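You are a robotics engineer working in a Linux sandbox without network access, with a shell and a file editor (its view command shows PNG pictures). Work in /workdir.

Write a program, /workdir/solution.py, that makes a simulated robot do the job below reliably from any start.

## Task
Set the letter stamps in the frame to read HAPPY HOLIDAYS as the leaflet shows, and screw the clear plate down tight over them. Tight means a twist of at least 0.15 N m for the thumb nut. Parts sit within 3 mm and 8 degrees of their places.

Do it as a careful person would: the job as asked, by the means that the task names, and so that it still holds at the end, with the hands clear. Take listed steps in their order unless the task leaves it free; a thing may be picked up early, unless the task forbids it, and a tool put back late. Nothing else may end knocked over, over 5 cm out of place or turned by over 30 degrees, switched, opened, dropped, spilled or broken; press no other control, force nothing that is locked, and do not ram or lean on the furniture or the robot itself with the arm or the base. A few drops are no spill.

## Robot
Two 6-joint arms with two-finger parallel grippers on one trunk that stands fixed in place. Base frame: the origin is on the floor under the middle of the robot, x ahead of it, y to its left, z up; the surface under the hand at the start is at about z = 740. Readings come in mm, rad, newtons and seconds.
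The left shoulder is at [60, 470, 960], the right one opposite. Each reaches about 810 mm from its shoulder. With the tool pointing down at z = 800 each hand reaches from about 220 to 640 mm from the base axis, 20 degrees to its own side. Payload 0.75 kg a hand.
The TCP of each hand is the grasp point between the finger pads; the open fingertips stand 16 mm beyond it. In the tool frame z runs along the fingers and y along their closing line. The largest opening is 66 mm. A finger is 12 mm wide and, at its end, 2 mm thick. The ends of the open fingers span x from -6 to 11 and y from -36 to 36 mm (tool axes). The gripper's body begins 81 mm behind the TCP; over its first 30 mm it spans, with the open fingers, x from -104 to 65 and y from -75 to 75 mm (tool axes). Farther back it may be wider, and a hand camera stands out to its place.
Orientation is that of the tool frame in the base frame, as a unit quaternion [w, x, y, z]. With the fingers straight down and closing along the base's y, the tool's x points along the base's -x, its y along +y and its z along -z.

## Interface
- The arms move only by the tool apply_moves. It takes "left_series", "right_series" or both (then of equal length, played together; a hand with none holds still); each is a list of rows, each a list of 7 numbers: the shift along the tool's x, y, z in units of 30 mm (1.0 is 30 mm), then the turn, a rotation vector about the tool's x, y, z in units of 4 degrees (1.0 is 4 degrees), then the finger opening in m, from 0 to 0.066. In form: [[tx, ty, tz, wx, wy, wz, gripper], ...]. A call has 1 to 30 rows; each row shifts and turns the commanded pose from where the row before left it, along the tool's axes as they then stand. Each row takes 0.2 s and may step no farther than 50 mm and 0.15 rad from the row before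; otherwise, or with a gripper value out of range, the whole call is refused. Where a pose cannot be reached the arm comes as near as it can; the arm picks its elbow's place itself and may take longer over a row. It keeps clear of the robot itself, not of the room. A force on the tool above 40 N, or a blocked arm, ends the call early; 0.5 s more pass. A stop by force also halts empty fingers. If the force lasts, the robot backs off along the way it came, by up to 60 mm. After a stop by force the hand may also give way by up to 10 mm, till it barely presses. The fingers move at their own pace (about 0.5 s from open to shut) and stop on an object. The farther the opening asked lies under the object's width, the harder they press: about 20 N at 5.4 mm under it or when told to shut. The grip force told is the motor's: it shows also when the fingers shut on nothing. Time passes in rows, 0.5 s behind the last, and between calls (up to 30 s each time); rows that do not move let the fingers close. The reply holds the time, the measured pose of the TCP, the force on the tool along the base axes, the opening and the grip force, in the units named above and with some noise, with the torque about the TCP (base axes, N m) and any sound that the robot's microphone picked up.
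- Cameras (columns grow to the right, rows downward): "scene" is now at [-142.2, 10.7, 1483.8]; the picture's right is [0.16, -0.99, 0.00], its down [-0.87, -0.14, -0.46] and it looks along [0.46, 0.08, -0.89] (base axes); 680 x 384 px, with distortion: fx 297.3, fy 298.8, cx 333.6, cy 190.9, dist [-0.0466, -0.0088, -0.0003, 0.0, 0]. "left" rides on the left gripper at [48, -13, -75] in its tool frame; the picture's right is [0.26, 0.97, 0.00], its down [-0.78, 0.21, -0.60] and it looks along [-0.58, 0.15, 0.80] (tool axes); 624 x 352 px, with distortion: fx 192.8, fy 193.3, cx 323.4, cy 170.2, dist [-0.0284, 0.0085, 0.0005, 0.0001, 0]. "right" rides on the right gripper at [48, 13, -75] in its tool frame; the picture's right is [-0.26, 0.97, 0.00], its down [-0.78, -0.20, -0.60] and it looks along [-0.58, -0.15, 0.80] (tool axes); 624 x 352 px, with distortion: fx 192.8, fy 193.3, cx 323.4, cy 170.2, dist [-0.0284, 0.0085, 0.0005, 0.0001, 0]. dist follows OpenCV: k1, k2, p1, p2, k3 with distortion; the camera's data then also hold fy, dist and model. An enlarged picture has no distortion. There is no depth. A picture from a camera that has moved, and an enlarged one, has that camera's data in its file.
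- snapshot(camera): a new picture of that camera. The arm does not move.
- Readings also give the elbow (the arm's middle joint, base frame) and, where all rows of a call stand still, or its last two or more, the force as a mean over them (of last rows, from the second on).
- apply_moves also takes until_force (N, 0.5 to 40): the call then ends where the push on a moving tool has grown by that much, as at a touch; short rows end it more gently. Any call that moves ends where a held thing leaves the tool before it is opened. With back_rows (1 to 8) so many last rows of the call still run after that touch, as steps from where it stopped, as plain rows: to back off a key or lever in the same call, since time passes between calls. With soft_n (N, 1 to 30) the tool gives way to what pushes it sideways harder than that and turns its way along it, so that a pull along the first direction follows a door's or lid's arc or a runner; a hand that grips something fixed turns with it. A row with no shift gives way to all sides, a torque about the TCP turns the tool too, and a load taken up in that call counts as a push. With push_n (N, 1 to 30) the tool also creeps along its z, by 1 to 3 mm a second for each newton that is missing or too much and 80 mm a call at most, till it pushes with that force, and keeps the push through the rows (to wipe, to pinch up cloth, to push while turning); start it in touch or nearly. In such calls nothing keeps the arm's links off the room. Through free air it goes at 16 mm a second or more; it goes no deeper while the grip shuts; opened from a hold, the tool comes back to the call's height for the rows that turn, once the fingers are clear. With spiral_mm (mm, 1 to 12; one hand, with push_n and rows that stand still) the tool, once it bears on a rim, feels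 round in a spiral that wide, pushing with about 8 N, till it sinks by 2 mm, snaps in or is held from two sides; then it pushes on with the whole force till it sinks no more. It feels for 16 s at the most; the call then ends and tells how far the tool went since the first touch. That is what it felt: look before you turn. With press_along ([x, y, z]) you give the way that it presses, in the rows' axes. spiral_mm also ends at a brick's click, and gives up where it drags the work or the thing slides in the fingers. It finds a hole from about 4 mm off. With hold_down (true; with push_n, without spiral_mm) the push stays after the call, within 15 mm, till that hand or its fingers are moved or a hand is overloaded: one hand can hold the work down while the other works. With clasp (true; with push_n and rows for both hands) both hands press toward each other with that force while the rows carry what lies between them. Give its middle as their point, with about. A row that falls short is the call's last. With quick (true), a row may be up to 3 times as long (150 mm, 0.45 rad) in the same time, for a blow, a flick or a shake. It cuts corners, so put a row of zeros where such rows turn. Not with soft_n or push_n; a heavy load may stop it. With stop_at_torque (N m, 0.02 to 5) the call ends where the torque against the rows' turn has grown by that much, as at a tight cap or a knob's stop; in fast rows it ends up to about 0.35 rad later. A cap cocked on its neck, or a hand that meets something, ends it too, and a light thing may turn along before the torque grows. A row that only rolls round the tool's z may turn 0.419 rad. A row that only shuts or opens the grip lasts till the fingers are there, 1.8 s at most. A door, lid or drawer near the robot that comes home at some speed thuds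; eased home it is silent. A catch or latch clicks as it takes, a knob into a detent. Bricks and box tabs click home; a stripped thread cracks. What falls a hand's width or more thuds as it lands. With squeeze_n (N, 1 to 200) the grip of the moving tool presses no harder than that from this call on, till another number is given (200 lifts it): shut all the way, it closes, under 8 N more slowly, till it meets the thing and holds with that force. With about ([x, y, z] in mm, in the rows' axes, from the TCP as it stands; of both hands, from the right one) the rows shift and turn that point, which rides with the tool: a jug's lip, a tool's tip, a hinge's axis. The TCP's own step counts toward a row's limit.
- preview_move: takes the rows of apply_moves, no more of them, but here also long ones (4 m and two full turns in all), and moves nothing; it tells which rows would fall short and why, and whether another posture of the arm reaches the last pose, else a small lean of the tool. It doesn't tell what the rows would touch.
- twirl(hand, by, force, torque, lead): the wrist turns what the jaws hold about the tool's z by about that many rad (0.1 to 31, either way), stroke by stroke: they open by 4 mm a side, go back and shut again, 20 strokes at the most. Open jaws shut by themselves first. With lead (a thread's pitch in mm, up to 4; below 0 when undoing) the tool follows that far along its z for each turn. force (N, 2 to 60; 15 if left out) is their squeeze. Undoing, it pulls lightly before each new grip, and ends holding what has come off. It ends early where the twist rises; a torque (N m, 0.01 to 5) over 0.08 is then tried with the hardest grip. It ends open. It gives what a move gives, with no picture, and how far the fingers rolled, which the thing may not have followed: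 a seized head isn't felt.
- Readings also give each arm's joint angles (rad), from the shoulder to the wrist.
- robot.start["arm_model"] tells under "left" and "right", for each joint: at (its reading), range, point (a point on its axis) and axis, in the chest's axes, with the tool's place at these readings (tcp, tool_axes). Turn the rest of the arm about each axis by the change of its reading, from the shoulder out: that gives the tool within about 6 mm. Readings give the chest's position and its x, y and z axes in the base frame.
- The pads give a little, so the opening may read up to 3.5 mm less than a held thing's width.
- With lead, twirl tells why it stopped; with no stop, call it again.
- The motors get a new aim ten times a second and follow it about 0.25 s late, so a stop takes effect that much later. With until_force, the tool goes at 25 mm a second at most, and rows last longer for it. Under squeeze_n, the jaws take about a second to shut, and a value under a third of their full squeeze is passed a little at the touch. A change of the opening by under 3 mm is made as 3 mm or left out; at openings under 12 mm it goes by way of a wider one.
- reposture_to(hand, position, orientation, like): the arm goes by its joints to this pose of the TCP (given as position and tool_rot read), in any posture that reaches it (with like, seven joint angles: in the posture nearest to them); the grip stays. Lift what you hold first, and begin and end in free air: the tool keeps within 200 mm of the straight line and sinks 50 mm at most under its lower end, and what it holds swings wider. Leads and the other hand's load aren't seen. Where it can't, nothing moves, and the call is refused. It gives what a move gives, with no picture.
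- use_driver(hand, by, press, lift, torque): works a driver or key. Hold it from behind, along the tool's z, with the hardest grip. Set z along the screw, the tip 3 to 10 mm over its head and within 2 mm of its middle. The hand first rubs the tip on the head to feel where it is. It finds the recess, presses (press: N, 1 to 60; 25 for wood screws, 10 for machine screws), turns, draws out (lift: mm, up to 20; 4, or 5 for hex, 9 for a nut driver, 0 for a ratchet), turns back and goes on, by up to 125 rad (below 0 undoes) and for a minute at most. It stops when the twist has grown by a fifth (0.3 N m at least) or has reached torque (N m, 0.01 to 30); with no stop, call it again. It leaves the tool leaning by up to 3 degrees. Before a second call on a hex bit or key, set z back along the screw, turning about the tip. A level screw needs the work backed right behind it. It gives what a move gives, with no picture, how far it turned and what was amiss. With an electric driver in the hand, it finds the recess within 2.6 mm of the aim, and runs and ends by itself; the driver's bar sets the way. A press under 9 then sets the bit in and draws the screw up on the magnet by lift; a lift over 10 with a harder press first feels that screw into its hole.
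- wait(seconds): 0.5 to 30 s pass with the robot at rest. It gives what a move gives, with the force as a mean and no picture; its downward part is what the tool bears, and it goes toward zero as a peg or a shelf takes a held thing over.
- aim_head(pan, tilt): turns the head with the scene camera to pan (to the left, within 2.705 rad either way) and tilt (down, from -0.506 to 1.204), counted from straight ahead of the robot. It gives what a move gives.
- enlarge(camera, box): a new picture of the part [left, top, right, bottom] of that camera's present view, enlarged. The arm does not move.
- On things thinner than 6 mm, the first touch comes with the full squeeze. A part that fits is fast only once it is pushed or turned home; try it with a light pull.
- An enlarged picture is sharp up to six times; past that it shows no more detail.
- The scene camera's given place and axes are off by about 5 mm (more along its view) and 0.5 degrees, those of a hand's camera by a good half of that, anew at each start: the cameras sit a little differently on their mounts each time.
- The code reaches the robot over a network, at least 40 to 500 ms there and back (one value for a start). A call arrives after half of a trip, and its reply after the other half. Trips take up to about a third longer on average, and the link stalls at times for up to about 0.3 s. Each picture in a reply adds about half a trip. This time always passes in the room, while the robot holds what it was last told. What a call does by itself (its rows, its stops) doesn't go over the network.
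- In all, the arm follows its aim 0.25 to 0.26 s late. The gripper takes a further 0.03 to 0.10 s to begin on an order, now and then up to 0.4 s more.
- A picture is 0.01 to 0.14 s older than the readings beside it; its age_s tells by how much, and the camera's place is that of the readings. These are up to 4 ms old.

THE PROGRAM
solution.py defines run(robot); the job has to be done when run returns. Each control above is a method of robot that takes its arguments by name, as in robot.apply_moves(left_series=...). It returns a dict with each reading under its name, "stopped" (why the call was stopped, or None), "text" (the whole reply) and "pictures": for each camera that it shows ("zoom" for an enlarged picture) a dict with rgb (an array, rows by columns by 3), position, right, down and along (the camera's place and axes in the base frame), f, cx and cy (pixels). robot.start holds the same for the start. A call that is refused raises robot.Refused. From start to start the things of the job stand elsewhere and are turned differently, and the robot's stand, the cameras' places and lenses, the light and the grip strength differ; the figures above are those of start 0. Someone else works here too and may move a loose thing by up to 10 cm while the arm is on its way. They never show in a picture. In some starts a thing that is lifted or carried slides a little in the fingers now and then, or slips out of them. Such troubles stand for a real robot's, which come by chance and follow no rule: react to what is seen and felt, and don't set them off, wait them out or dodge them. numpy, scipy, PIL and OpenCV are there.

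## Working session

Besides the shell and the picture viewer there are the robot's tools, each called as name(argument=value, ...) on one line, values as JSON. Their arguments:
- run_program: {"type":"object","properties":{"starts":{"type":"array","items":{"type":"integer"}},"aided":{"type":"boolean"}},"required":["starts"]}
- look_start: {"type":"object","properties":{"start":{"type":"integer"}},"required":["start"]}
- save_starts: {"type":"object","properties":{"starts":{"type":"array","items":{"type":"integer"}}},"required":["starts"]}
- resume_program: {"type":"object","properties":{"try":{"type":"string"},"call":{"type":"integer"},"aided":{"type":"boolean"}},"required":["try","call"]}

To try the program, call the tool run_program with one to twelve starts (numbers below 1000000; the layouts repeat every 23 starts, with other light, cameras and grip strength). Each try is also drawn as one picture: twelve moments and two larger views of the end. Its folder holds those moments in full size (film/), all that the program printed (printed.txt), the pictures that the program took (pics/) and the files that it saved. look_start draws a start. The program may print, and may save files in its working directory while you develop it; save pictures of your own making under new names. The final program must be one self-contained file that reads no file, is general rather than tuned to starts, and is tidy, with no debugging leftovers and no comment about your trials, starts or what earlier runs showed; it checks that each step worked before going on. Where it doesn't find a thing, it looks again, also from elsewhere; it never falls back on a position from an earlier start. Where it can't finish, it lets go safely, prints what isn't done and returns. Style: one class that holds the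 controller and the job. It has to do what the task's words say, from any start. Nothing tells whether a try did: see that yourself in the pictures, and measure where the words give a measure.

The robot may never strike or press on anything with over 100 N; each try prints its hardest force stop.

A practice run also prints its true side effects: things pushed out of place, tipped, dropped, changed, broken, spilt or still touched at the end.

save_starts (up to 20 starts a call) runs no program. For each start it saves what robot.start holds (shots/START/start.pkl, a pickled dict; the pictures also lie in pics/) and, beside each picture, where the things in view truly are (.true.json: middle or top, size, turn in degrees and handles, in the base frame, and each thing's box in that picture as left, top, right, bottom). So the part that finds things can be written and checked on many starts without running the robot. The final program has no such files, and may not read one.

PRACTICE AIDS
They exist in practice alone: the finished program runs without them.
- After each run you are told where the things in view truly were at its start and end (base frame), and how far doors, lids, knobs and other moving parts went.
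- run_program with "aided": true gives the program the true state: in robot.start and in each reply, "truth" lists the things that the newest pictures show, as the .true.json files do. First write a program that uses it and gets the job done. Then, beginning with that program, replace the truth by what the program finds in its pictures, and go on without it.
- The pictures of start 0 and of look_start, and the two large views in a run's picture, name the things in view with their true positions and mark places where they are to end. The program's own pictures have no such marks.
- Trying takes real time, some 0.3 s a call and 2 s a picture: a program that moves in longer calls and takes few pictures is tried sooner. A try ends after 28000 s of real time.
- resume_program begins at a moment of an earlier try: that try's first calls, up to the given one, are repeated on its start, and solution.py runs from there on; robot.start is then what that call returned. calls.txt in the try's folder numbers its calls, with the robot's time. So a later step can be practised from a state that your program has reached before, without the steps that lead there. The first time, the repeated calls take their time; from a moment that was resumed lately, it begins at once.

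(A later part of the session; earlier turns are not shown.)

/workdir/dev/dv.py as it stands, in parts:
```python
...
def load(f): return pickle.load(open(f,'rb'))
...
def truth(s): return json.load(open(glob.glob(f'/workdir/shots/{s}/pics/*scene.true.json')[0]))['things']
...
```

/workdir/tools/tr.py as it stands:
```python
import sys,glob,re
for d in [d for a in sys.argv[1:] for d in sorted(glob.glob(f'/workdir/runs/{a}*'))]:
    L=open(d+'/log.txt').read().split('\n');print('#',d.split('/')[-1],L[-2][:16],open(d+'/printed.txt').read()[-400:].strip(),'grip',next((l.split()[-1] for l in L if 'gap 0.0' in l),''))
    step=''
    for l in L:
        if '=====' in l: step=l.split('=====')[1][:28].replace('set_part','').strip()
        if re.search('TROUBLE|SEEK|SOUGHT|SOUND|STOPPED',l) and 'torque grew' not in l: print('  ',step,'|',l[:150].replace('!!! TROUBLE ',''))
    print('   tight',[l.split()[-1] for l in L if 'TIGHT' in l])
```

run_program(starts=[0,1,7,11], aided=true)

```text
start 0: the program ran to its end; ended at 1457 s after 731 calls; force stops 0; side effects: none; picture: runs/025_start0/film.png
truly, at the start (base frame, mm): stamp frame middle [495.0, -1.0, 764.0], turned 164.0 degrees; red letter stamp middle [661.0, 150.0, 755.0], turned 31.0 degrees; red letter stamp middle [600.0, 304.0, 764.0], turned -90.0 degrees; blue letter stamp middle [600.0, 256.0, 764.0], turned -90.0 degrees; green letter stamp middle [386.0, 215.0, 755.0], turned -171.0 degrees; green letter stamp middle [679.0, 273.0, 755.0], turned 100.0 degrees; yellow letter stamp middle [550.0, 304.0, 764.0], turned -90.0 degrees; purple letter stamp middle [550.0, 256.0, 764.0], turned -90.0 degrees; orange letter stamp middle [667.0, 380.0, 755.0], turned -149.0 degrees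; pink letter stamp middle [432.0, 238.0, 755.0], turned -82.0 degrees; pink letter stamp middle [500.0, 304.0, 764.0], turned -90.0 degrees; teal letter stamp middle [500.0, 256.0, 764.0], turned -90.0 degrees; brown letter stamp middle [438.0, 326.0, 755.0], turned -163.0 degrees; brown letter stamp middle [271.0, -247.0, 755.0], turned 67.0 degrees; clear keeper plate middle [563.0, -254.0, 774.0], turned -89.0 degrees; thumb nut middle [374.0, -160.0, 747.0], turned 15.0 degrees
truly, at the end (base frame, mm): stamp frame middle [332.0, 63.0, 764.0], turned 100.0 degrees; red letter stamp middle [347.0, 97.0, 757.0], turned 100.0 degrees; red letter stamp middle [316.0, 39.0, 757.0], turned 100.0 degrees; blue letter stamp middle [350.0, 76.0, 757.0], turned 100.0 degrees; green letter stamp middle [320.0, 18.0, 757.0], turned 100.0 degrees; green letter stamp middle [365.0, -6.0, 757.0], turned 100.0 degrees; yellow letter stamp middle [354.0, 56.0, 757.0], turned -80.0 degrees; purple letter stamp middle [358.0, 35.0, 757.0], turned 100.0 degrees; orange letter stamp middle [361.0, 14.0, 757.0], turned 100.0 degrees; pink letter stamp middle [313.0, 60.0, 757.0], turned 100.0 degrees; pink letter stamp middle [309.0, 80.0, 757.0], turned 100.0 degrees; teal letter stamp middle [340.0, 139.0, 757.0], turned 100.0 degrees; brown letter stamp middle [306.0, 101.0, 757.0], turned 100.0 degrees; brown letter stamp middle [343.0, 118.0, 757.0], turned 100.0 degrees; clear keeper plate middle [333.0, 64.0, 786.0], turned -81.0 degrees; thumb nut middle [349.0, -36.0, 784.0], turned -176.0 degrees
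Done. Twist on the nuts: 0.23 N m, 0.23 N m

start 1: the program ran to its end; ended at 1305 s after 692 calls; force stops 0; side effects: none; picture: runs/025_start1/film.png
truly, at the start (base frame, mm): stamp frame middle [506.0, 11.0, 764.0], turned 132.0 degrees; red letter stamp middle [465.0, 165.0, 755.0], turned 127.0 degrees; red letter stamp middle [600.0, 304.0, 764.0], turned -90.0 degrees; blue letter stamp middle [600.0, 256.0, 764.0], turned -90.0 degrees; green letter stamp middle [444.0, 431.0, 755.0], turned 150.0 degrees; green letter stamp middle [596.0, 420.0, 755.0], turned 40.0 degrees; yellow letter stamp middle [550.0, 304.0, 764.0], turned -90.0 degrees; purple letter stamp middle [550.0, 256.0, 764.0], turned -90.0 degrees; orange letter stamp middle [380.0, 398.0, 755.0], turned 115.0 degrees; pink letter stamp middle [402.0, 289.0, 755.0], turned -180.0 degrees; pink letter stamp middle [500.0, 304.0, 764.0], turned -90.0 degrees; teal letter stamp middle [500.0, 256.0, 764.0], turned -90.0 degrees; brown letter stamp middle [676.0, 250.0, 755.0], turned -1.0 degrees; brown letter stamp middle [723.0, -216.0, 755.0], turned -98.0 degrees; clear keeper plate middle [586.0, -244.0, 774.0], turned -89.0 degrees; thumb nut middle [350.0, -114.0, 747.0], turned -137.0 degrees
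truly, at the end (base frame, mm): stamp frame middle [342.0, 53.0, 764.0], turned 94.0 degrees; red letter stamp middle [359.0, 87.0, 757.0], turned 94.0 degrees; red letter stamp middle [324.0, 31.0, 757.0], turned 94.0 degrees; green letter stamp middle [367.0, -19.0, 757.0], turned 94.0 degrees; green letter stamp middle [325.0, 10.0, 757.0], turned 94.0 degrees; orange letter stamp middle [365.0, 3.0, 757.0], turned -86.0 degrees; pink letter stamp middle [320.0, 73.0, 757.0], turned 94.0 degrees; pink letter stamp middle [322.0, 52.0, 757.0], turned 94.0 degrees; teal letter stamp middle [356.0, 129.0, 757.0], turned 94.0 degrees; brown letter stamp middle [318.0, 94.0, 757.0], turned 94.0 degrees; brown letter stamp middle [357.0, 108.0, 757.0], turned 94.0 degrees; clear keeper plate middle [342.0, 54.0, 786.0], turned -85.0 degrees; thumb nut middle [334.0, 153.0, 784.0], turned -177.0 degrees; thumb nut middle [349.0, -46.0, 784.0], turned 160.0 degrees
Done. Twist on the nuts: 0.26 N m, 0.24 N m

start 7: the program ran to its end; ended at 1150 s after 640 calls; force stops 10, the hardest at 76 N; side effects: none; picture: runs/025_start7/film.png
truly, at the start (base frame, mm): stamp frame middle [539.0, 75.0, 764.0], turned -90.0 degrees; red letter stamp middle [423.0, 269.0, 755.0], turned -24.0 degrees; red letter stamp middle [600.0, 354.0, 764.0], turned -90.0 degrees; blue letter stamp middle [600.0, 306.0, 764.0], turned -90.0 degrees; green letter stamp middle [409.0, 510.0, 755.0], turned 21.0 degrees; green letter stamp middle [388.0, 369.0, 755.0], turned -39.0 degrees; yellow letter stamp middle [550.0, 354.0, 764.0], turned -90.0 degrees; purple letter stamp middle [550.0, 306.0, 764.0], turned -90.0 degrees; orange letter stamp middle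 [412.0, -29.0, 755.0], turned -47.0 degrees; pink letter stamp middle [617.0, 73.0, 755.0], turned -135.0 degrees; pink letter stamp middle [500.0, 354.0, 764.0], turned -90.0 degrees; teal letter stamp middle [500.0, 306.0, 764.0], turned -90.0 degrees; brown letter stamp middle [497.0, 468.0, 755.0], turned -93.0 degrees; brown letter stamp middle [382.0, -297.0, 755.0], turned -104.0 degrees; clear keeper plate middle [563.0, -192.0, 774.0], turned -98.0 degrees; thumb nut middle [391.0, -178.0, 747.0], turned -162.0 degrees
truly, at the end (base frame, mm): stamp frame middle [357.0, 53.0, 764.0], turned -87.0 degrees; red letter stamp middle [339.0, 21.0, 757.0], turned -87.0 degrees; red letter stamp middle [376.0, 75.0, 757.0], turned -87.0 degrees; blue letter stamp middle [338.0, 42.0, 757.0], turned -87.0 degrees; green letter stamp middle [334.0, 126.0, 757.0], turned -87.0 degrees; green letter stamp middle [375.0, 96.0, 757.0], turned -87.0 degrees; yellow letter stamp middle [336.0, 63.0, 757.0], turned 93.0 degrees; purple letter stamp middle [336.0, 84.0, 757.0], turned -88.0 degrees; orange letter stamp middle [335.0, 105.0, 757.0], turned 93.0 degrees; pink letter stamp middle [377.0, 54.0, 757.0], turned -87.0 degrees; teal letter stamp middle [341.0, -21.0, 757.0], turned -87.0 degrees; brown letter stamp middle [379.0, 12.0, 757.0], turned -87.0 degrees; brown letter stamp middle [340.0, 0.0, 757.0], turned -87.0 degrees; clear keeper plate middle [357.0, 52.0, 786.0], turned -87.0 degrees; thumb nut middle [352.0, 153.0, 784.0], turned 159.0 degrees; thumb nut middle [722.0, -209.0, 747.0], turned 104.0 degrees
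Stopped, as stopped in row 3 (right hand): the force on the tool passed its limit at 48 N (the readings are from after the stop); the commanded pose is now the measured one. Not done: thumb nut.

start 11: the program ran to its end; ended at 2398 s after 1506 calls; force stops 0; side effects: none; picture: runs/025_start11/film.png
truly, at the start (base frame, mm): stamp frame middle [523.0, -2.0, 764.0], turned -34.0 degrees; red letter stamp middle [540.0, 438.0, 755.0], turned 83.0 degrees; red letter stamp middle [600.0, 304.0, 764.0], turned -90.0 degrees; blue letter stamp middle [600.0, 256.0, 764.0], turned -90.0 degrees; green letter stamp middle [390.0, 355.0, 755.0], turned -144.0 degrees; green letter stamp middle [425.0, 432.0, 755.0], turned 20.0 degrees; yellow letter stamp middle [550.0, 304.0, 764.0], turned -90.0 degrees; purple letter stamp middle [550.0, 256.0, 764.0], turned -90.0 degrees; orange letter stamp middle [486.0, 145.0, 755.0], turned -176.0 degrees; pink letter stamp middle [612.0, 141.0, 755.0], turned 102.0 degrees; pink letter stamp middle [500.0, 304.0, 764.0], turned -90.0 degrees; teal letter stamp middle [500.0, 256.0, 764.0], turned -90.0 degrees; brown letter stamp middle [408.0, 196.0, 755.0], turned 29.0 degrees; brown letter stamp middle [521.0, -139.0, 763.0], turned 79.0 degrees; clear keeper plate middle [563.0, -246.0, 774.0], turned -99.0 degrees; thumb nut middle [618.0, -286.0, 749.0], turned 88.0 degrees
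truly, at the end (base frame, mm): stamp frame middle [273.0, -53.0, 764.0], turned -130.0 degrees; red letter stamp middle [238.0, -64.0, 757.0], turned -129.0 degrees; blue letter stamp middle [251.0, -48.0, 757.0], turned -129.0 degrees; green letter stamp middle [305.0, 16.0, 757.0], turned -129.0 degrees; green letter stamp middle [315.0, -33.0, 757.0], turned -130.0 degrees; yellow letter stamp middle [265.0, -32.0, 757.0], turned -128.0 degrees; purple letter stamp middle [278.0, -16.0, 757.0], turned -130.0 degrees; orange letter stamp middle [291.0, 0.0, 757.0], turned 52.0 degrees; pink letter stamp middle [275.0, -82.0, 757.0], turned -129.0 degrees; pink letter stamp middle [289.0, -65.0, 757.0], turned -130.0 degrees; teal letter stamp middle [211.0, -97.0, 757.0], turned -130.0 degrees; brown letter stamp middle [224.0, -80.0, 757.0], turned -130.0 degrees; brown letter stamp middle [262.0, -98.0, 757.0], turned -130.0 degrees; clear keeper plate middle [272.0, -53.0, 786.0], turned -130.0 degrees; thumb nut middle [209.0, -130.0, 784.0], turned -89.0 degrees; thumb nut middle [337.0, 24.0, 784.0], turned -15.0 degrees
Stopped, as the fingers have missed it. Not done: thumb nut.
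```

```bash
cd /workdir; python3 tools/tr.py 025 | head -120
```

```text
# 025_start0 [728 1445s]  SEA Done. Twist on the nuts: 0.23 N m, 0.23 N m grip 19.5
   stamp Y (52.5, -20 | [406 843s] it does not go down
   stamp Y (52.5, -20 | [415 855s] it does not go down
   stamp Y (52.5, -20 | [439 895s] it does not go down
   screw_on (100.0, 0, 32) | [701 1410s] the nut is not down
   tight ['0.23', '0.23', '0.23']
# 025_start1 [689 1294s]  SEA Done. Twist on the nuts: 0.26 N m, 0.24 N m grip 27.0
   stamp I (-10.5, -2 | [327 644s] it has turned in the fingers
   tight ['0.26', '0.24']
# 025_start11 [1503 2384s]   g Stopped, as the fingers have missed it. Not done: thumb nut. grip 29.9
   stamp I (-10.5, -2 | [300 618s] it has turned in the fingers
   stamp S (73.5, -20 | [402 785s] it does not go down
   stamp S (73.5, -20 | [414 802s] it does not go down
   screw_on (-100.0, 0, 32) | [480 925s] it has turned in the fingers
   screw_on (-100.0, 0, 32) | [483 931s] it has turned in the fingers
   screw_on (-100.0, 0, 32) | [515 998s] it does not sit right
   screw_on (-100.0, 0, 32) | [521 1022s] the frame is not where it was
   screw_on (-100.0, 0, 32) | [535 1050s] it is not where it was
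   screw_on (-100.0, 0, 32) | [548 1075s] it is not where it was
   screw_on (-100.0, 0, 32) | [558 1085s]  SEEK thumb nut [398.8, 150.7, 763.7] y3.7 t0.0
   screw_on (-100.0, 0, 32) | [562 1097s]  SOUGHT [378.4, 143.6, 793.9] y-3.5 t14.4
   screw_on (100.0, 0, 32) | [643 1266s] it is not where it was
   screw_on (100.0, 0, 32) | [656 1294s] it is not where it was
   screw_on (100.0, 0, 32) | [666 1303s]  SEEK thumb nut [486.2, -167.3, 760.4] y-11.3 t90.0
   screw_on (100.0, 0, 32) | [670 1315s]  SOUGHT [619.7, -292.3, 752.1] y-3.0 t13.7
   screw_on (100.0, 0, 32) | [763 1504s] the nut is not down
   screw_on (100.0, 0, 32) | [882 1646s] the nut does not run down
   screw_on (100.0, 0, 32) | [1006 1793s] the nut does not run down
   screw_on (100.0, 0, 32) | [1124 1934s] the nut does not run down
   screw_on (100.0, 0, 32) | [1243 2073s] the nut does not run down
   screw_on (100.0, 0, 32) | [1356 2206s] the nut does not run down
   screw_on (100.0, 0, 32) | [1407 2263s] STOPPED apply_moves stopped in row 5 (right hand): the held thing left the tool; the commanded pose is now the
   screw_on (100.0, 0, 32) | [1491 2363s] the fingers have missed it
   screw_on (100.0, 0, 32) | [1502 2382s] the fingers have missed it
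   tight ['0.25', '0.27']
# 025_start7 [639 1147s] !!!  Stopped, as stopped in row 3 (right hand): the force on the tool passed its limit at 48 N (the readings are from after the stop); the commanded pose is now the measured one. Not done: thumb nut. grip 30.4
   stamp I (-10.5, -2 | [345 644s] it does not go down
   stamp I (-10.5, -2 | [356 658s] it does not go down
   stamp A (31.5, -20 | [409 737s] it does not go down
   screw_on (100.0, 0, 32) | [620 1121s] STOPPED apply_moves stopped in row 16 (right hand): the force on the tool passed its limit at 76 N (the readin
   screw_on (100.0, 0, 32) | [621 1126s] stopped in row 16 (right hand): the force on the tool passed its limit at 76 N (the readings are from after the stop); the com
   screw_on (100.0, 0, 32) | [622 1126s] STOPPED apply_moves stopped in row 3 (right hand): the force on the tool passed its limit at 57 N (the reading
   screw_on (100.0, 0, 32) | [623 1129s] stopped in row 3 (right hand): the force on the tool passed its limit at 57 N (the readings are from after the stop); the comm
   screw_on (100.0, 0, 32) | [624 1129s] STOPPED apply_moves stopped in row 3 (right hand): the force on the tool passed its limit at 55 N (the reading
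   screw_on (100.0, 0, 32) | [625 1131s] stopped in row 3 (right hand): the force on the tool passed its limit at 55 N (the readings are from after the stop); the comm
   screw_on (100.0, 0, 32) | [626 1131s] STOPPED apply_moves stopped in row 3 (right hand): the force on the tool passed its limit at 54 N (the reading
   screw_on (100.0, 0, 32) | [627 1133s] stopped in row 3 (right hand): the force on the tool passed its limit at 54 N (the readings are from after the stop); the comm
   screw_on (100.0, 0, 32) | [628 1133s] STOPPED apply_moves stopped in row 3 (right hand): the force on the tool passed its limit at 51 N (the reading
   screw_on (100.0, 0, 32) | [629 1135s] stopped in row 3 (right hand): the force on the tool passed its limit at 51 N (the readings are from after the stop); the comm
   screw_on (100.0, 0, 32) | [630 1135s] STOPPED apply_moves stopped in row 3 (right hand): the force on the tool passed its limit at 51 N (the reading
   screw_on (100.0, 0, 32) | [631 1138s] stopped in row 3 (right hand): the force on the tool passed its limit at 51 N (the readings are from after the stop); the comm
   screw_on (100.0, 0, 32) | [632 1138s] STOPPED apply_moves stopped in row 3 (right hand): the force on the tool passed its limit at 50 N (the reading
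   screw_on (100.0, 0, 32) | [633 1140s] stopped in row 3 (right hand): the force on the tool passed its limit at 50 N (the readings are from after the stop); the comm
   screw_on (100.0, 0, 32) | [634 1140s] STOPPED apply_moves stopped in row 3 (right hand): the force on the tool passed its limit at 50 N (the reading
   screw_on (100.0, 0, 32) | [635 1142s] stopped in row 3 (right hand): the force on the tool passed its limit at 50 N (the readings are from after the stop); the comm
   screw_on (100.0, 0, 32) | [636 1142s] STOPPED apply_moves stopped in row 3 (right hand): the force on the tool passed its limit at 50 N (the reading
   screw_on (100.0, 0, 32) | [637 1144s] stopped in row 3 (right hand): the force on the tool passed its limit at 50 N (the readings are from after the stop); the comm
   screw_on (100.0, 0, 32) | [638 1144s] STOPPED apply_moves stopped in row 3 (right hand): the force on the tool passed its limit at 48 N (the reading
   screw_on (100.0, 0, 32) | [639 1147s] stopped in row 3 (right hand): the force on the tool passed its limit at 48 N (the readings are from after the stop); the comm
   tight ['0.23']
```

```bash
cd /workdir; grep -n "===== screw_on (100" runs/025_start7/log.txt; awk '/===== screw_on \(100/{f=1} f' runs/025_start7/log.txt | head -14 | cut -c1-200; grep "head\|SURVEY" runs/025_start7/log.txt | cut -c1-900; python3 - <<'EOF'
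import sys; sys.path.insert(0,'/workdir/dev')
from dv import *
tr,dr=load('/workdir/runs/025_start7/trace.pkl')
for c,k,kw,r in tr:
    if 617<=c<=625: print(c,k,r['right_position'],r['right_wrist_force'],r['right_joint angles'],r['right_elbow'],r['left_position'],r['right_tool_rot'])
for t in truth(7):
    if 'stamp' not in t['name'] or 'leaf' in t['name']: print(t)
EOF
```

```text
580:[617 1112s] ===== screw_on (100.0, 0, 32)
[617 1112s] ===== screw_on (100.0, 0, 32)
[617 1112s]  plan thumb nut right lean 40 depth 0.5 w25  [0.38, -0.23, 0.63, -0.09, 0.5, 0.11] 0.1s
[617 1112s]  plan thumb nut right lean 40 depth 0.5 w25  [0.38, -0.23, 0.63, -0.09, 0.5, 0.11] 0.1s
[620 1121s] STOPPED apply_moves stopped in row 16 (right hand): the force on the tool passed its limit at 76 N (the readin
[621 1126s] !!! TROUBLE stopped in row 16 (right hand): the force on the tool passed its limit at 76 N (the readings are from after the stop); the commanded pose is now the measured one
[621 1126s]  plan thumb nut right lean 40 depth 0.5 w25  [0.38, -0.23, 0.63, -0.09, 0.5, 0.11] 0.1s
[621 1126s]  plan thumb nut right lean 40 depth 0.5 w25  [0.38, -0.23, 0.63, -0.09, 0.5, 0.11] 0.1s
[622 1126s] STOPPED apply_moves stopped in row 3 (right hand): the force on the tool passed its limit at 57 N (the reading
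[623 1129s] !!! TROUBLE stopped in row 3 (right hand): the force on the tool passed its limit at 57 N (the readings are from after the stop); the commanded pose is now the measured one
[623 1129s]  plan thumb nut right lean 40 depth 0.5 w25  [0.38, -0.23, 0.63, -0.09, 0.5, 0.11] 0.1s
[623 1129s]  plan thumb nut right lean 40 depth 0.5 w25  [0.38, -0.23, 0.63, -0.09, 0.5, 0.11] 0.1s
[624 1129s] STOPPED apply_moves stopped in row 3 (right hand): the force on the tool passed its limit at 55 N (the reading
[625 1131s] !!! TROUBLE stopped in row 3 (right hand): the force on the tool passed its limit at 55 N (the readings are from after the stop); the commanded pose is now the measured one
[625 1131s]  plan thumb nut right lean 40 depth 0.5 w25  [0.38, -0.23, 0.63, -0.09, 0.5, 0.11] 0.1s
[57 129s] head [-0.8  -1.56 -1.69  0.25  0.14 -0.19] ['[539.2, 78.5, 757.6] y-89.8 t0.0', '[548.8, 334.0, 764.2] y90.1 t0.0', '[533.7, -184.4, 747.8] y-97.5 t0.0', '[695.3, 61.4, 739.8] y-87.7 t0.1']
[67 138s] SURVEY leaflet [701.4, 63.6, 745.4] y-88.6 t0.1; clear plate [563.7, -188.4, 777.9] y82.8 t0.0; stamp H [407.1, 512.4, 763.0] y-157.5 t0.0; stamp A [422.1, 271.9, 763.0] y-23.8 t0.0; stamp P [616.8, 76.3, 763.0] y-135.4 t0.0; stamp P [499.2, 357.9, 771.2] y-89.8 t0.0; stamp Y [494.7, 471.3, 763.0] y-93.4 t0.0; stamp H [386.3, 371.2, 763.0] y-39.8 t0.0; stamp O [412.7, -25.9, 763.0] y133.5 t0.0; stamp L [548.9, 309.7, 771.2] y-89.4 t0.0; stamp I [548.8, 357.8, 771.2] y91.0 t0.0; stamp D [598.8, 309.9, 771.2] y-89.0 t0.0; stamp A [598.4, 357.9, 771.2] y-89.6 t0.0; stamp Y [383.3, -294.2, 763.0] y-104.6 t0.0; stamp S [499.3, 309.7, 771.2] y-89.2 t0.0; thumb nut [392.1, -175.3, 749.2] y17.9 t0.0; thumb nut [722.1, -205.1, 749.2] y3.2 t0.0
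[482 858s] SURVEY 
618 apply_moves [150.6, -700.1, 1034.2] [1.0, -0.4, -0.7] [-1.21, -0.36, 0.0, 2.023, 0.016, 1.485, -0.454] [42.2, -424.1, 1262.1] [225.1, 692.4, 1017.7] [0.003, 0.371, 0.929, 0.008]
619 apply_moves [150.6, -700.1, 1034.2] [0.1, 1.0, -0.5] [-1.21, -0.36, 0.0, 2.023, 0.016, 1.485, -0.454] [42.2, -424.1, 1262.1] [159.3, 700.9, 1033.6] [0.003, 0.371, 0.929, 0.008]
620 apply_moves [519.1, -699.1, 973.3] [-4.9, 0.1, 4.6] [-0.447, 0.335, 0.0, 1.442, -0.049, 1.037, -0.197] [200.1, -536.8, 1223.9] [159.5, 701.0, 1033.6] [0.148, 0.115, 0.98, -0.073]
621 reposture_to [519.2, -700.1, 976.1] [-10.0, 4.6, -3.8] [-0.449, 0.333, 0.0, 1.435, -0.047, 1.044, -0.195] [198.9, -537.0, 1224.0] [159.4, 701.0, 1033.5] [0.148, 0.117, 0.979, -0.073]
622 apply_moves [519.4, -703.4, 976.6] [-5.0, 0.6, 2.7] [-0.452, 0.337, 0.0, 1.429, -0.052, 1.04, -0.213] [200.1, -538.0, 1223.0] [159.2, 701.0, 1033.3] [0.15, 0.108, 0.98, -0.077]
623 reposture_to [519.1, -703.9, 977.1] [-7.2, 4.6, -5.2] [-0.454, 0.335, 0.0, 1.431, -0.052, 1.04, -0.211] [199.0, -538.0, 1224.1] [159.2, 701.0, 1033.2] [0.151, 0.11, 0.979, -0.078]
624 apply_moves [519.7, -708.6, 977.8] [-9.5, 3.7, 2.0] [-0.459, 0.34, 0.0, 1.422, -0.058, 1.037, -0.241] [200.1, -539.1, 1223.1] [159.0, 701.0, 1033.2] [0.151, 0.097, 0.98, -0.084]
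625 reposture_to [519.2, -709.1, 978.2] [-9.0, 4.8, -3.9] [-0.461, 0.339, 0.0, 1.422, -0.056, 1.038, -0.251] [200.1, -539.1, 1223.1] [159.1, 701.0, 1033.1] [0.15, 0.094, 0.981, -0.083]
{'name': 'clear keeper plate', 'centre': [563.0, -192.0, 774.0], 'size': [226.0, 66.0, 27.0], 'yaw': -98.0, 'tilt': 0, 'foot_top_z': [760.0, 787.0], 'box': [361, 136, 420, 154]}
{'name': 'thumb nut', 'centre': [391.0, -178.0, 747.0], 'size': [26.0, 26.0, 14.0], 'yaw': -162.0, 'tilt': 0, 'foot_top_z': [740.0, 754.0], 'box': [382, 184, 392, 192]}
```

View /workdir/runs/025_start7/film.png

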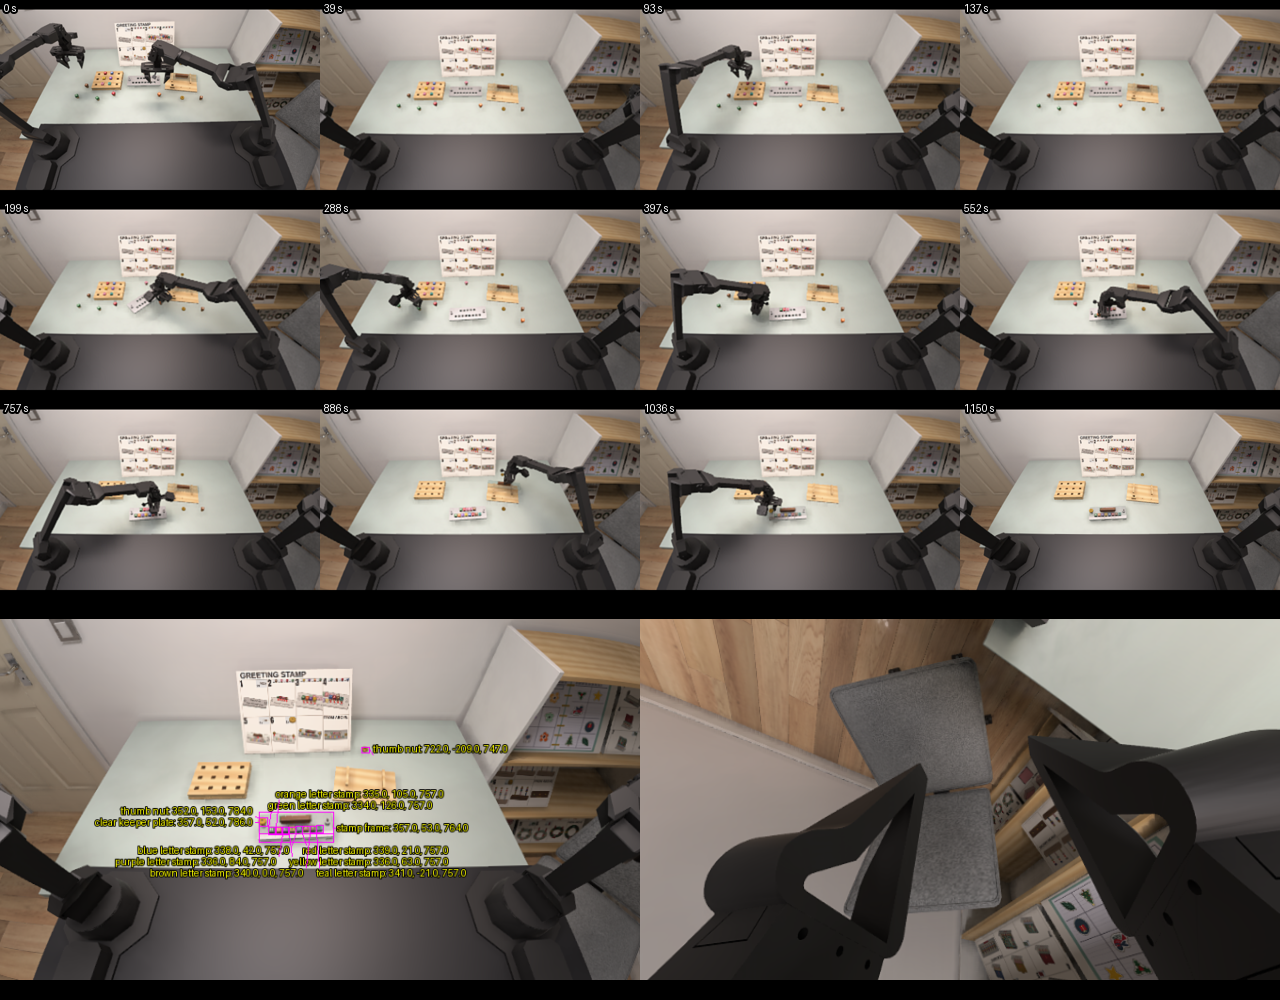

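```bash
cd /workdir; ls; ls dev dev/src; wc -l dev/src/*
```

```text
dev
pics
runs
shots
solution.py
start0
tools
view
dev:
__pycache__
base.py
c1.py
c2.pkl
c2.py
c3.py
c4.py
core.py
d2.py
d3.py
dim.py
dv.py
e1.pkl
e1.py
e17.npy
e2.py
edge.py
f1.py
f2.py
f3.py
f4.py
f5.py
faces.pkl
g1.py
geo.py
job.py
kin.py
lay0.pkl
lay1.pkl
lay10.pkl
lay11.pkl
lay2.pkl
lay3.pkl
lay4.pkl
lay5.pkl
lay6.pkl
lay7.pkl
lay8.pkl
lay9.pkl
m1.py
m2.py
m3.py
m4.py
m5.py
m6.py
o1.py
o2.py
o3.py
o4.py
ovs.py
p1.py
p2.py
p3.py
poses9.pkl
s1.py
s2.py
sol_dev.py
sol_job1.py
src
src_ctx4
wrap.py

dev/src:
00_head.py
10_class.py
20_models.py
30_vision.py
40_survey.py
50_plan.py
60_handle.py
70_job.py
  170 dev/src/00_head.py
  279 dev/src/10_class.py
   83 dev/src/20_models.py
  237 dev/src/30_vision.py
  278 dev/src/40_survey.py
  135 dev/src/50_plan.py
  298 dev/src/60_handle.py
   67 dev/src/70_job.py
 1547 total
```

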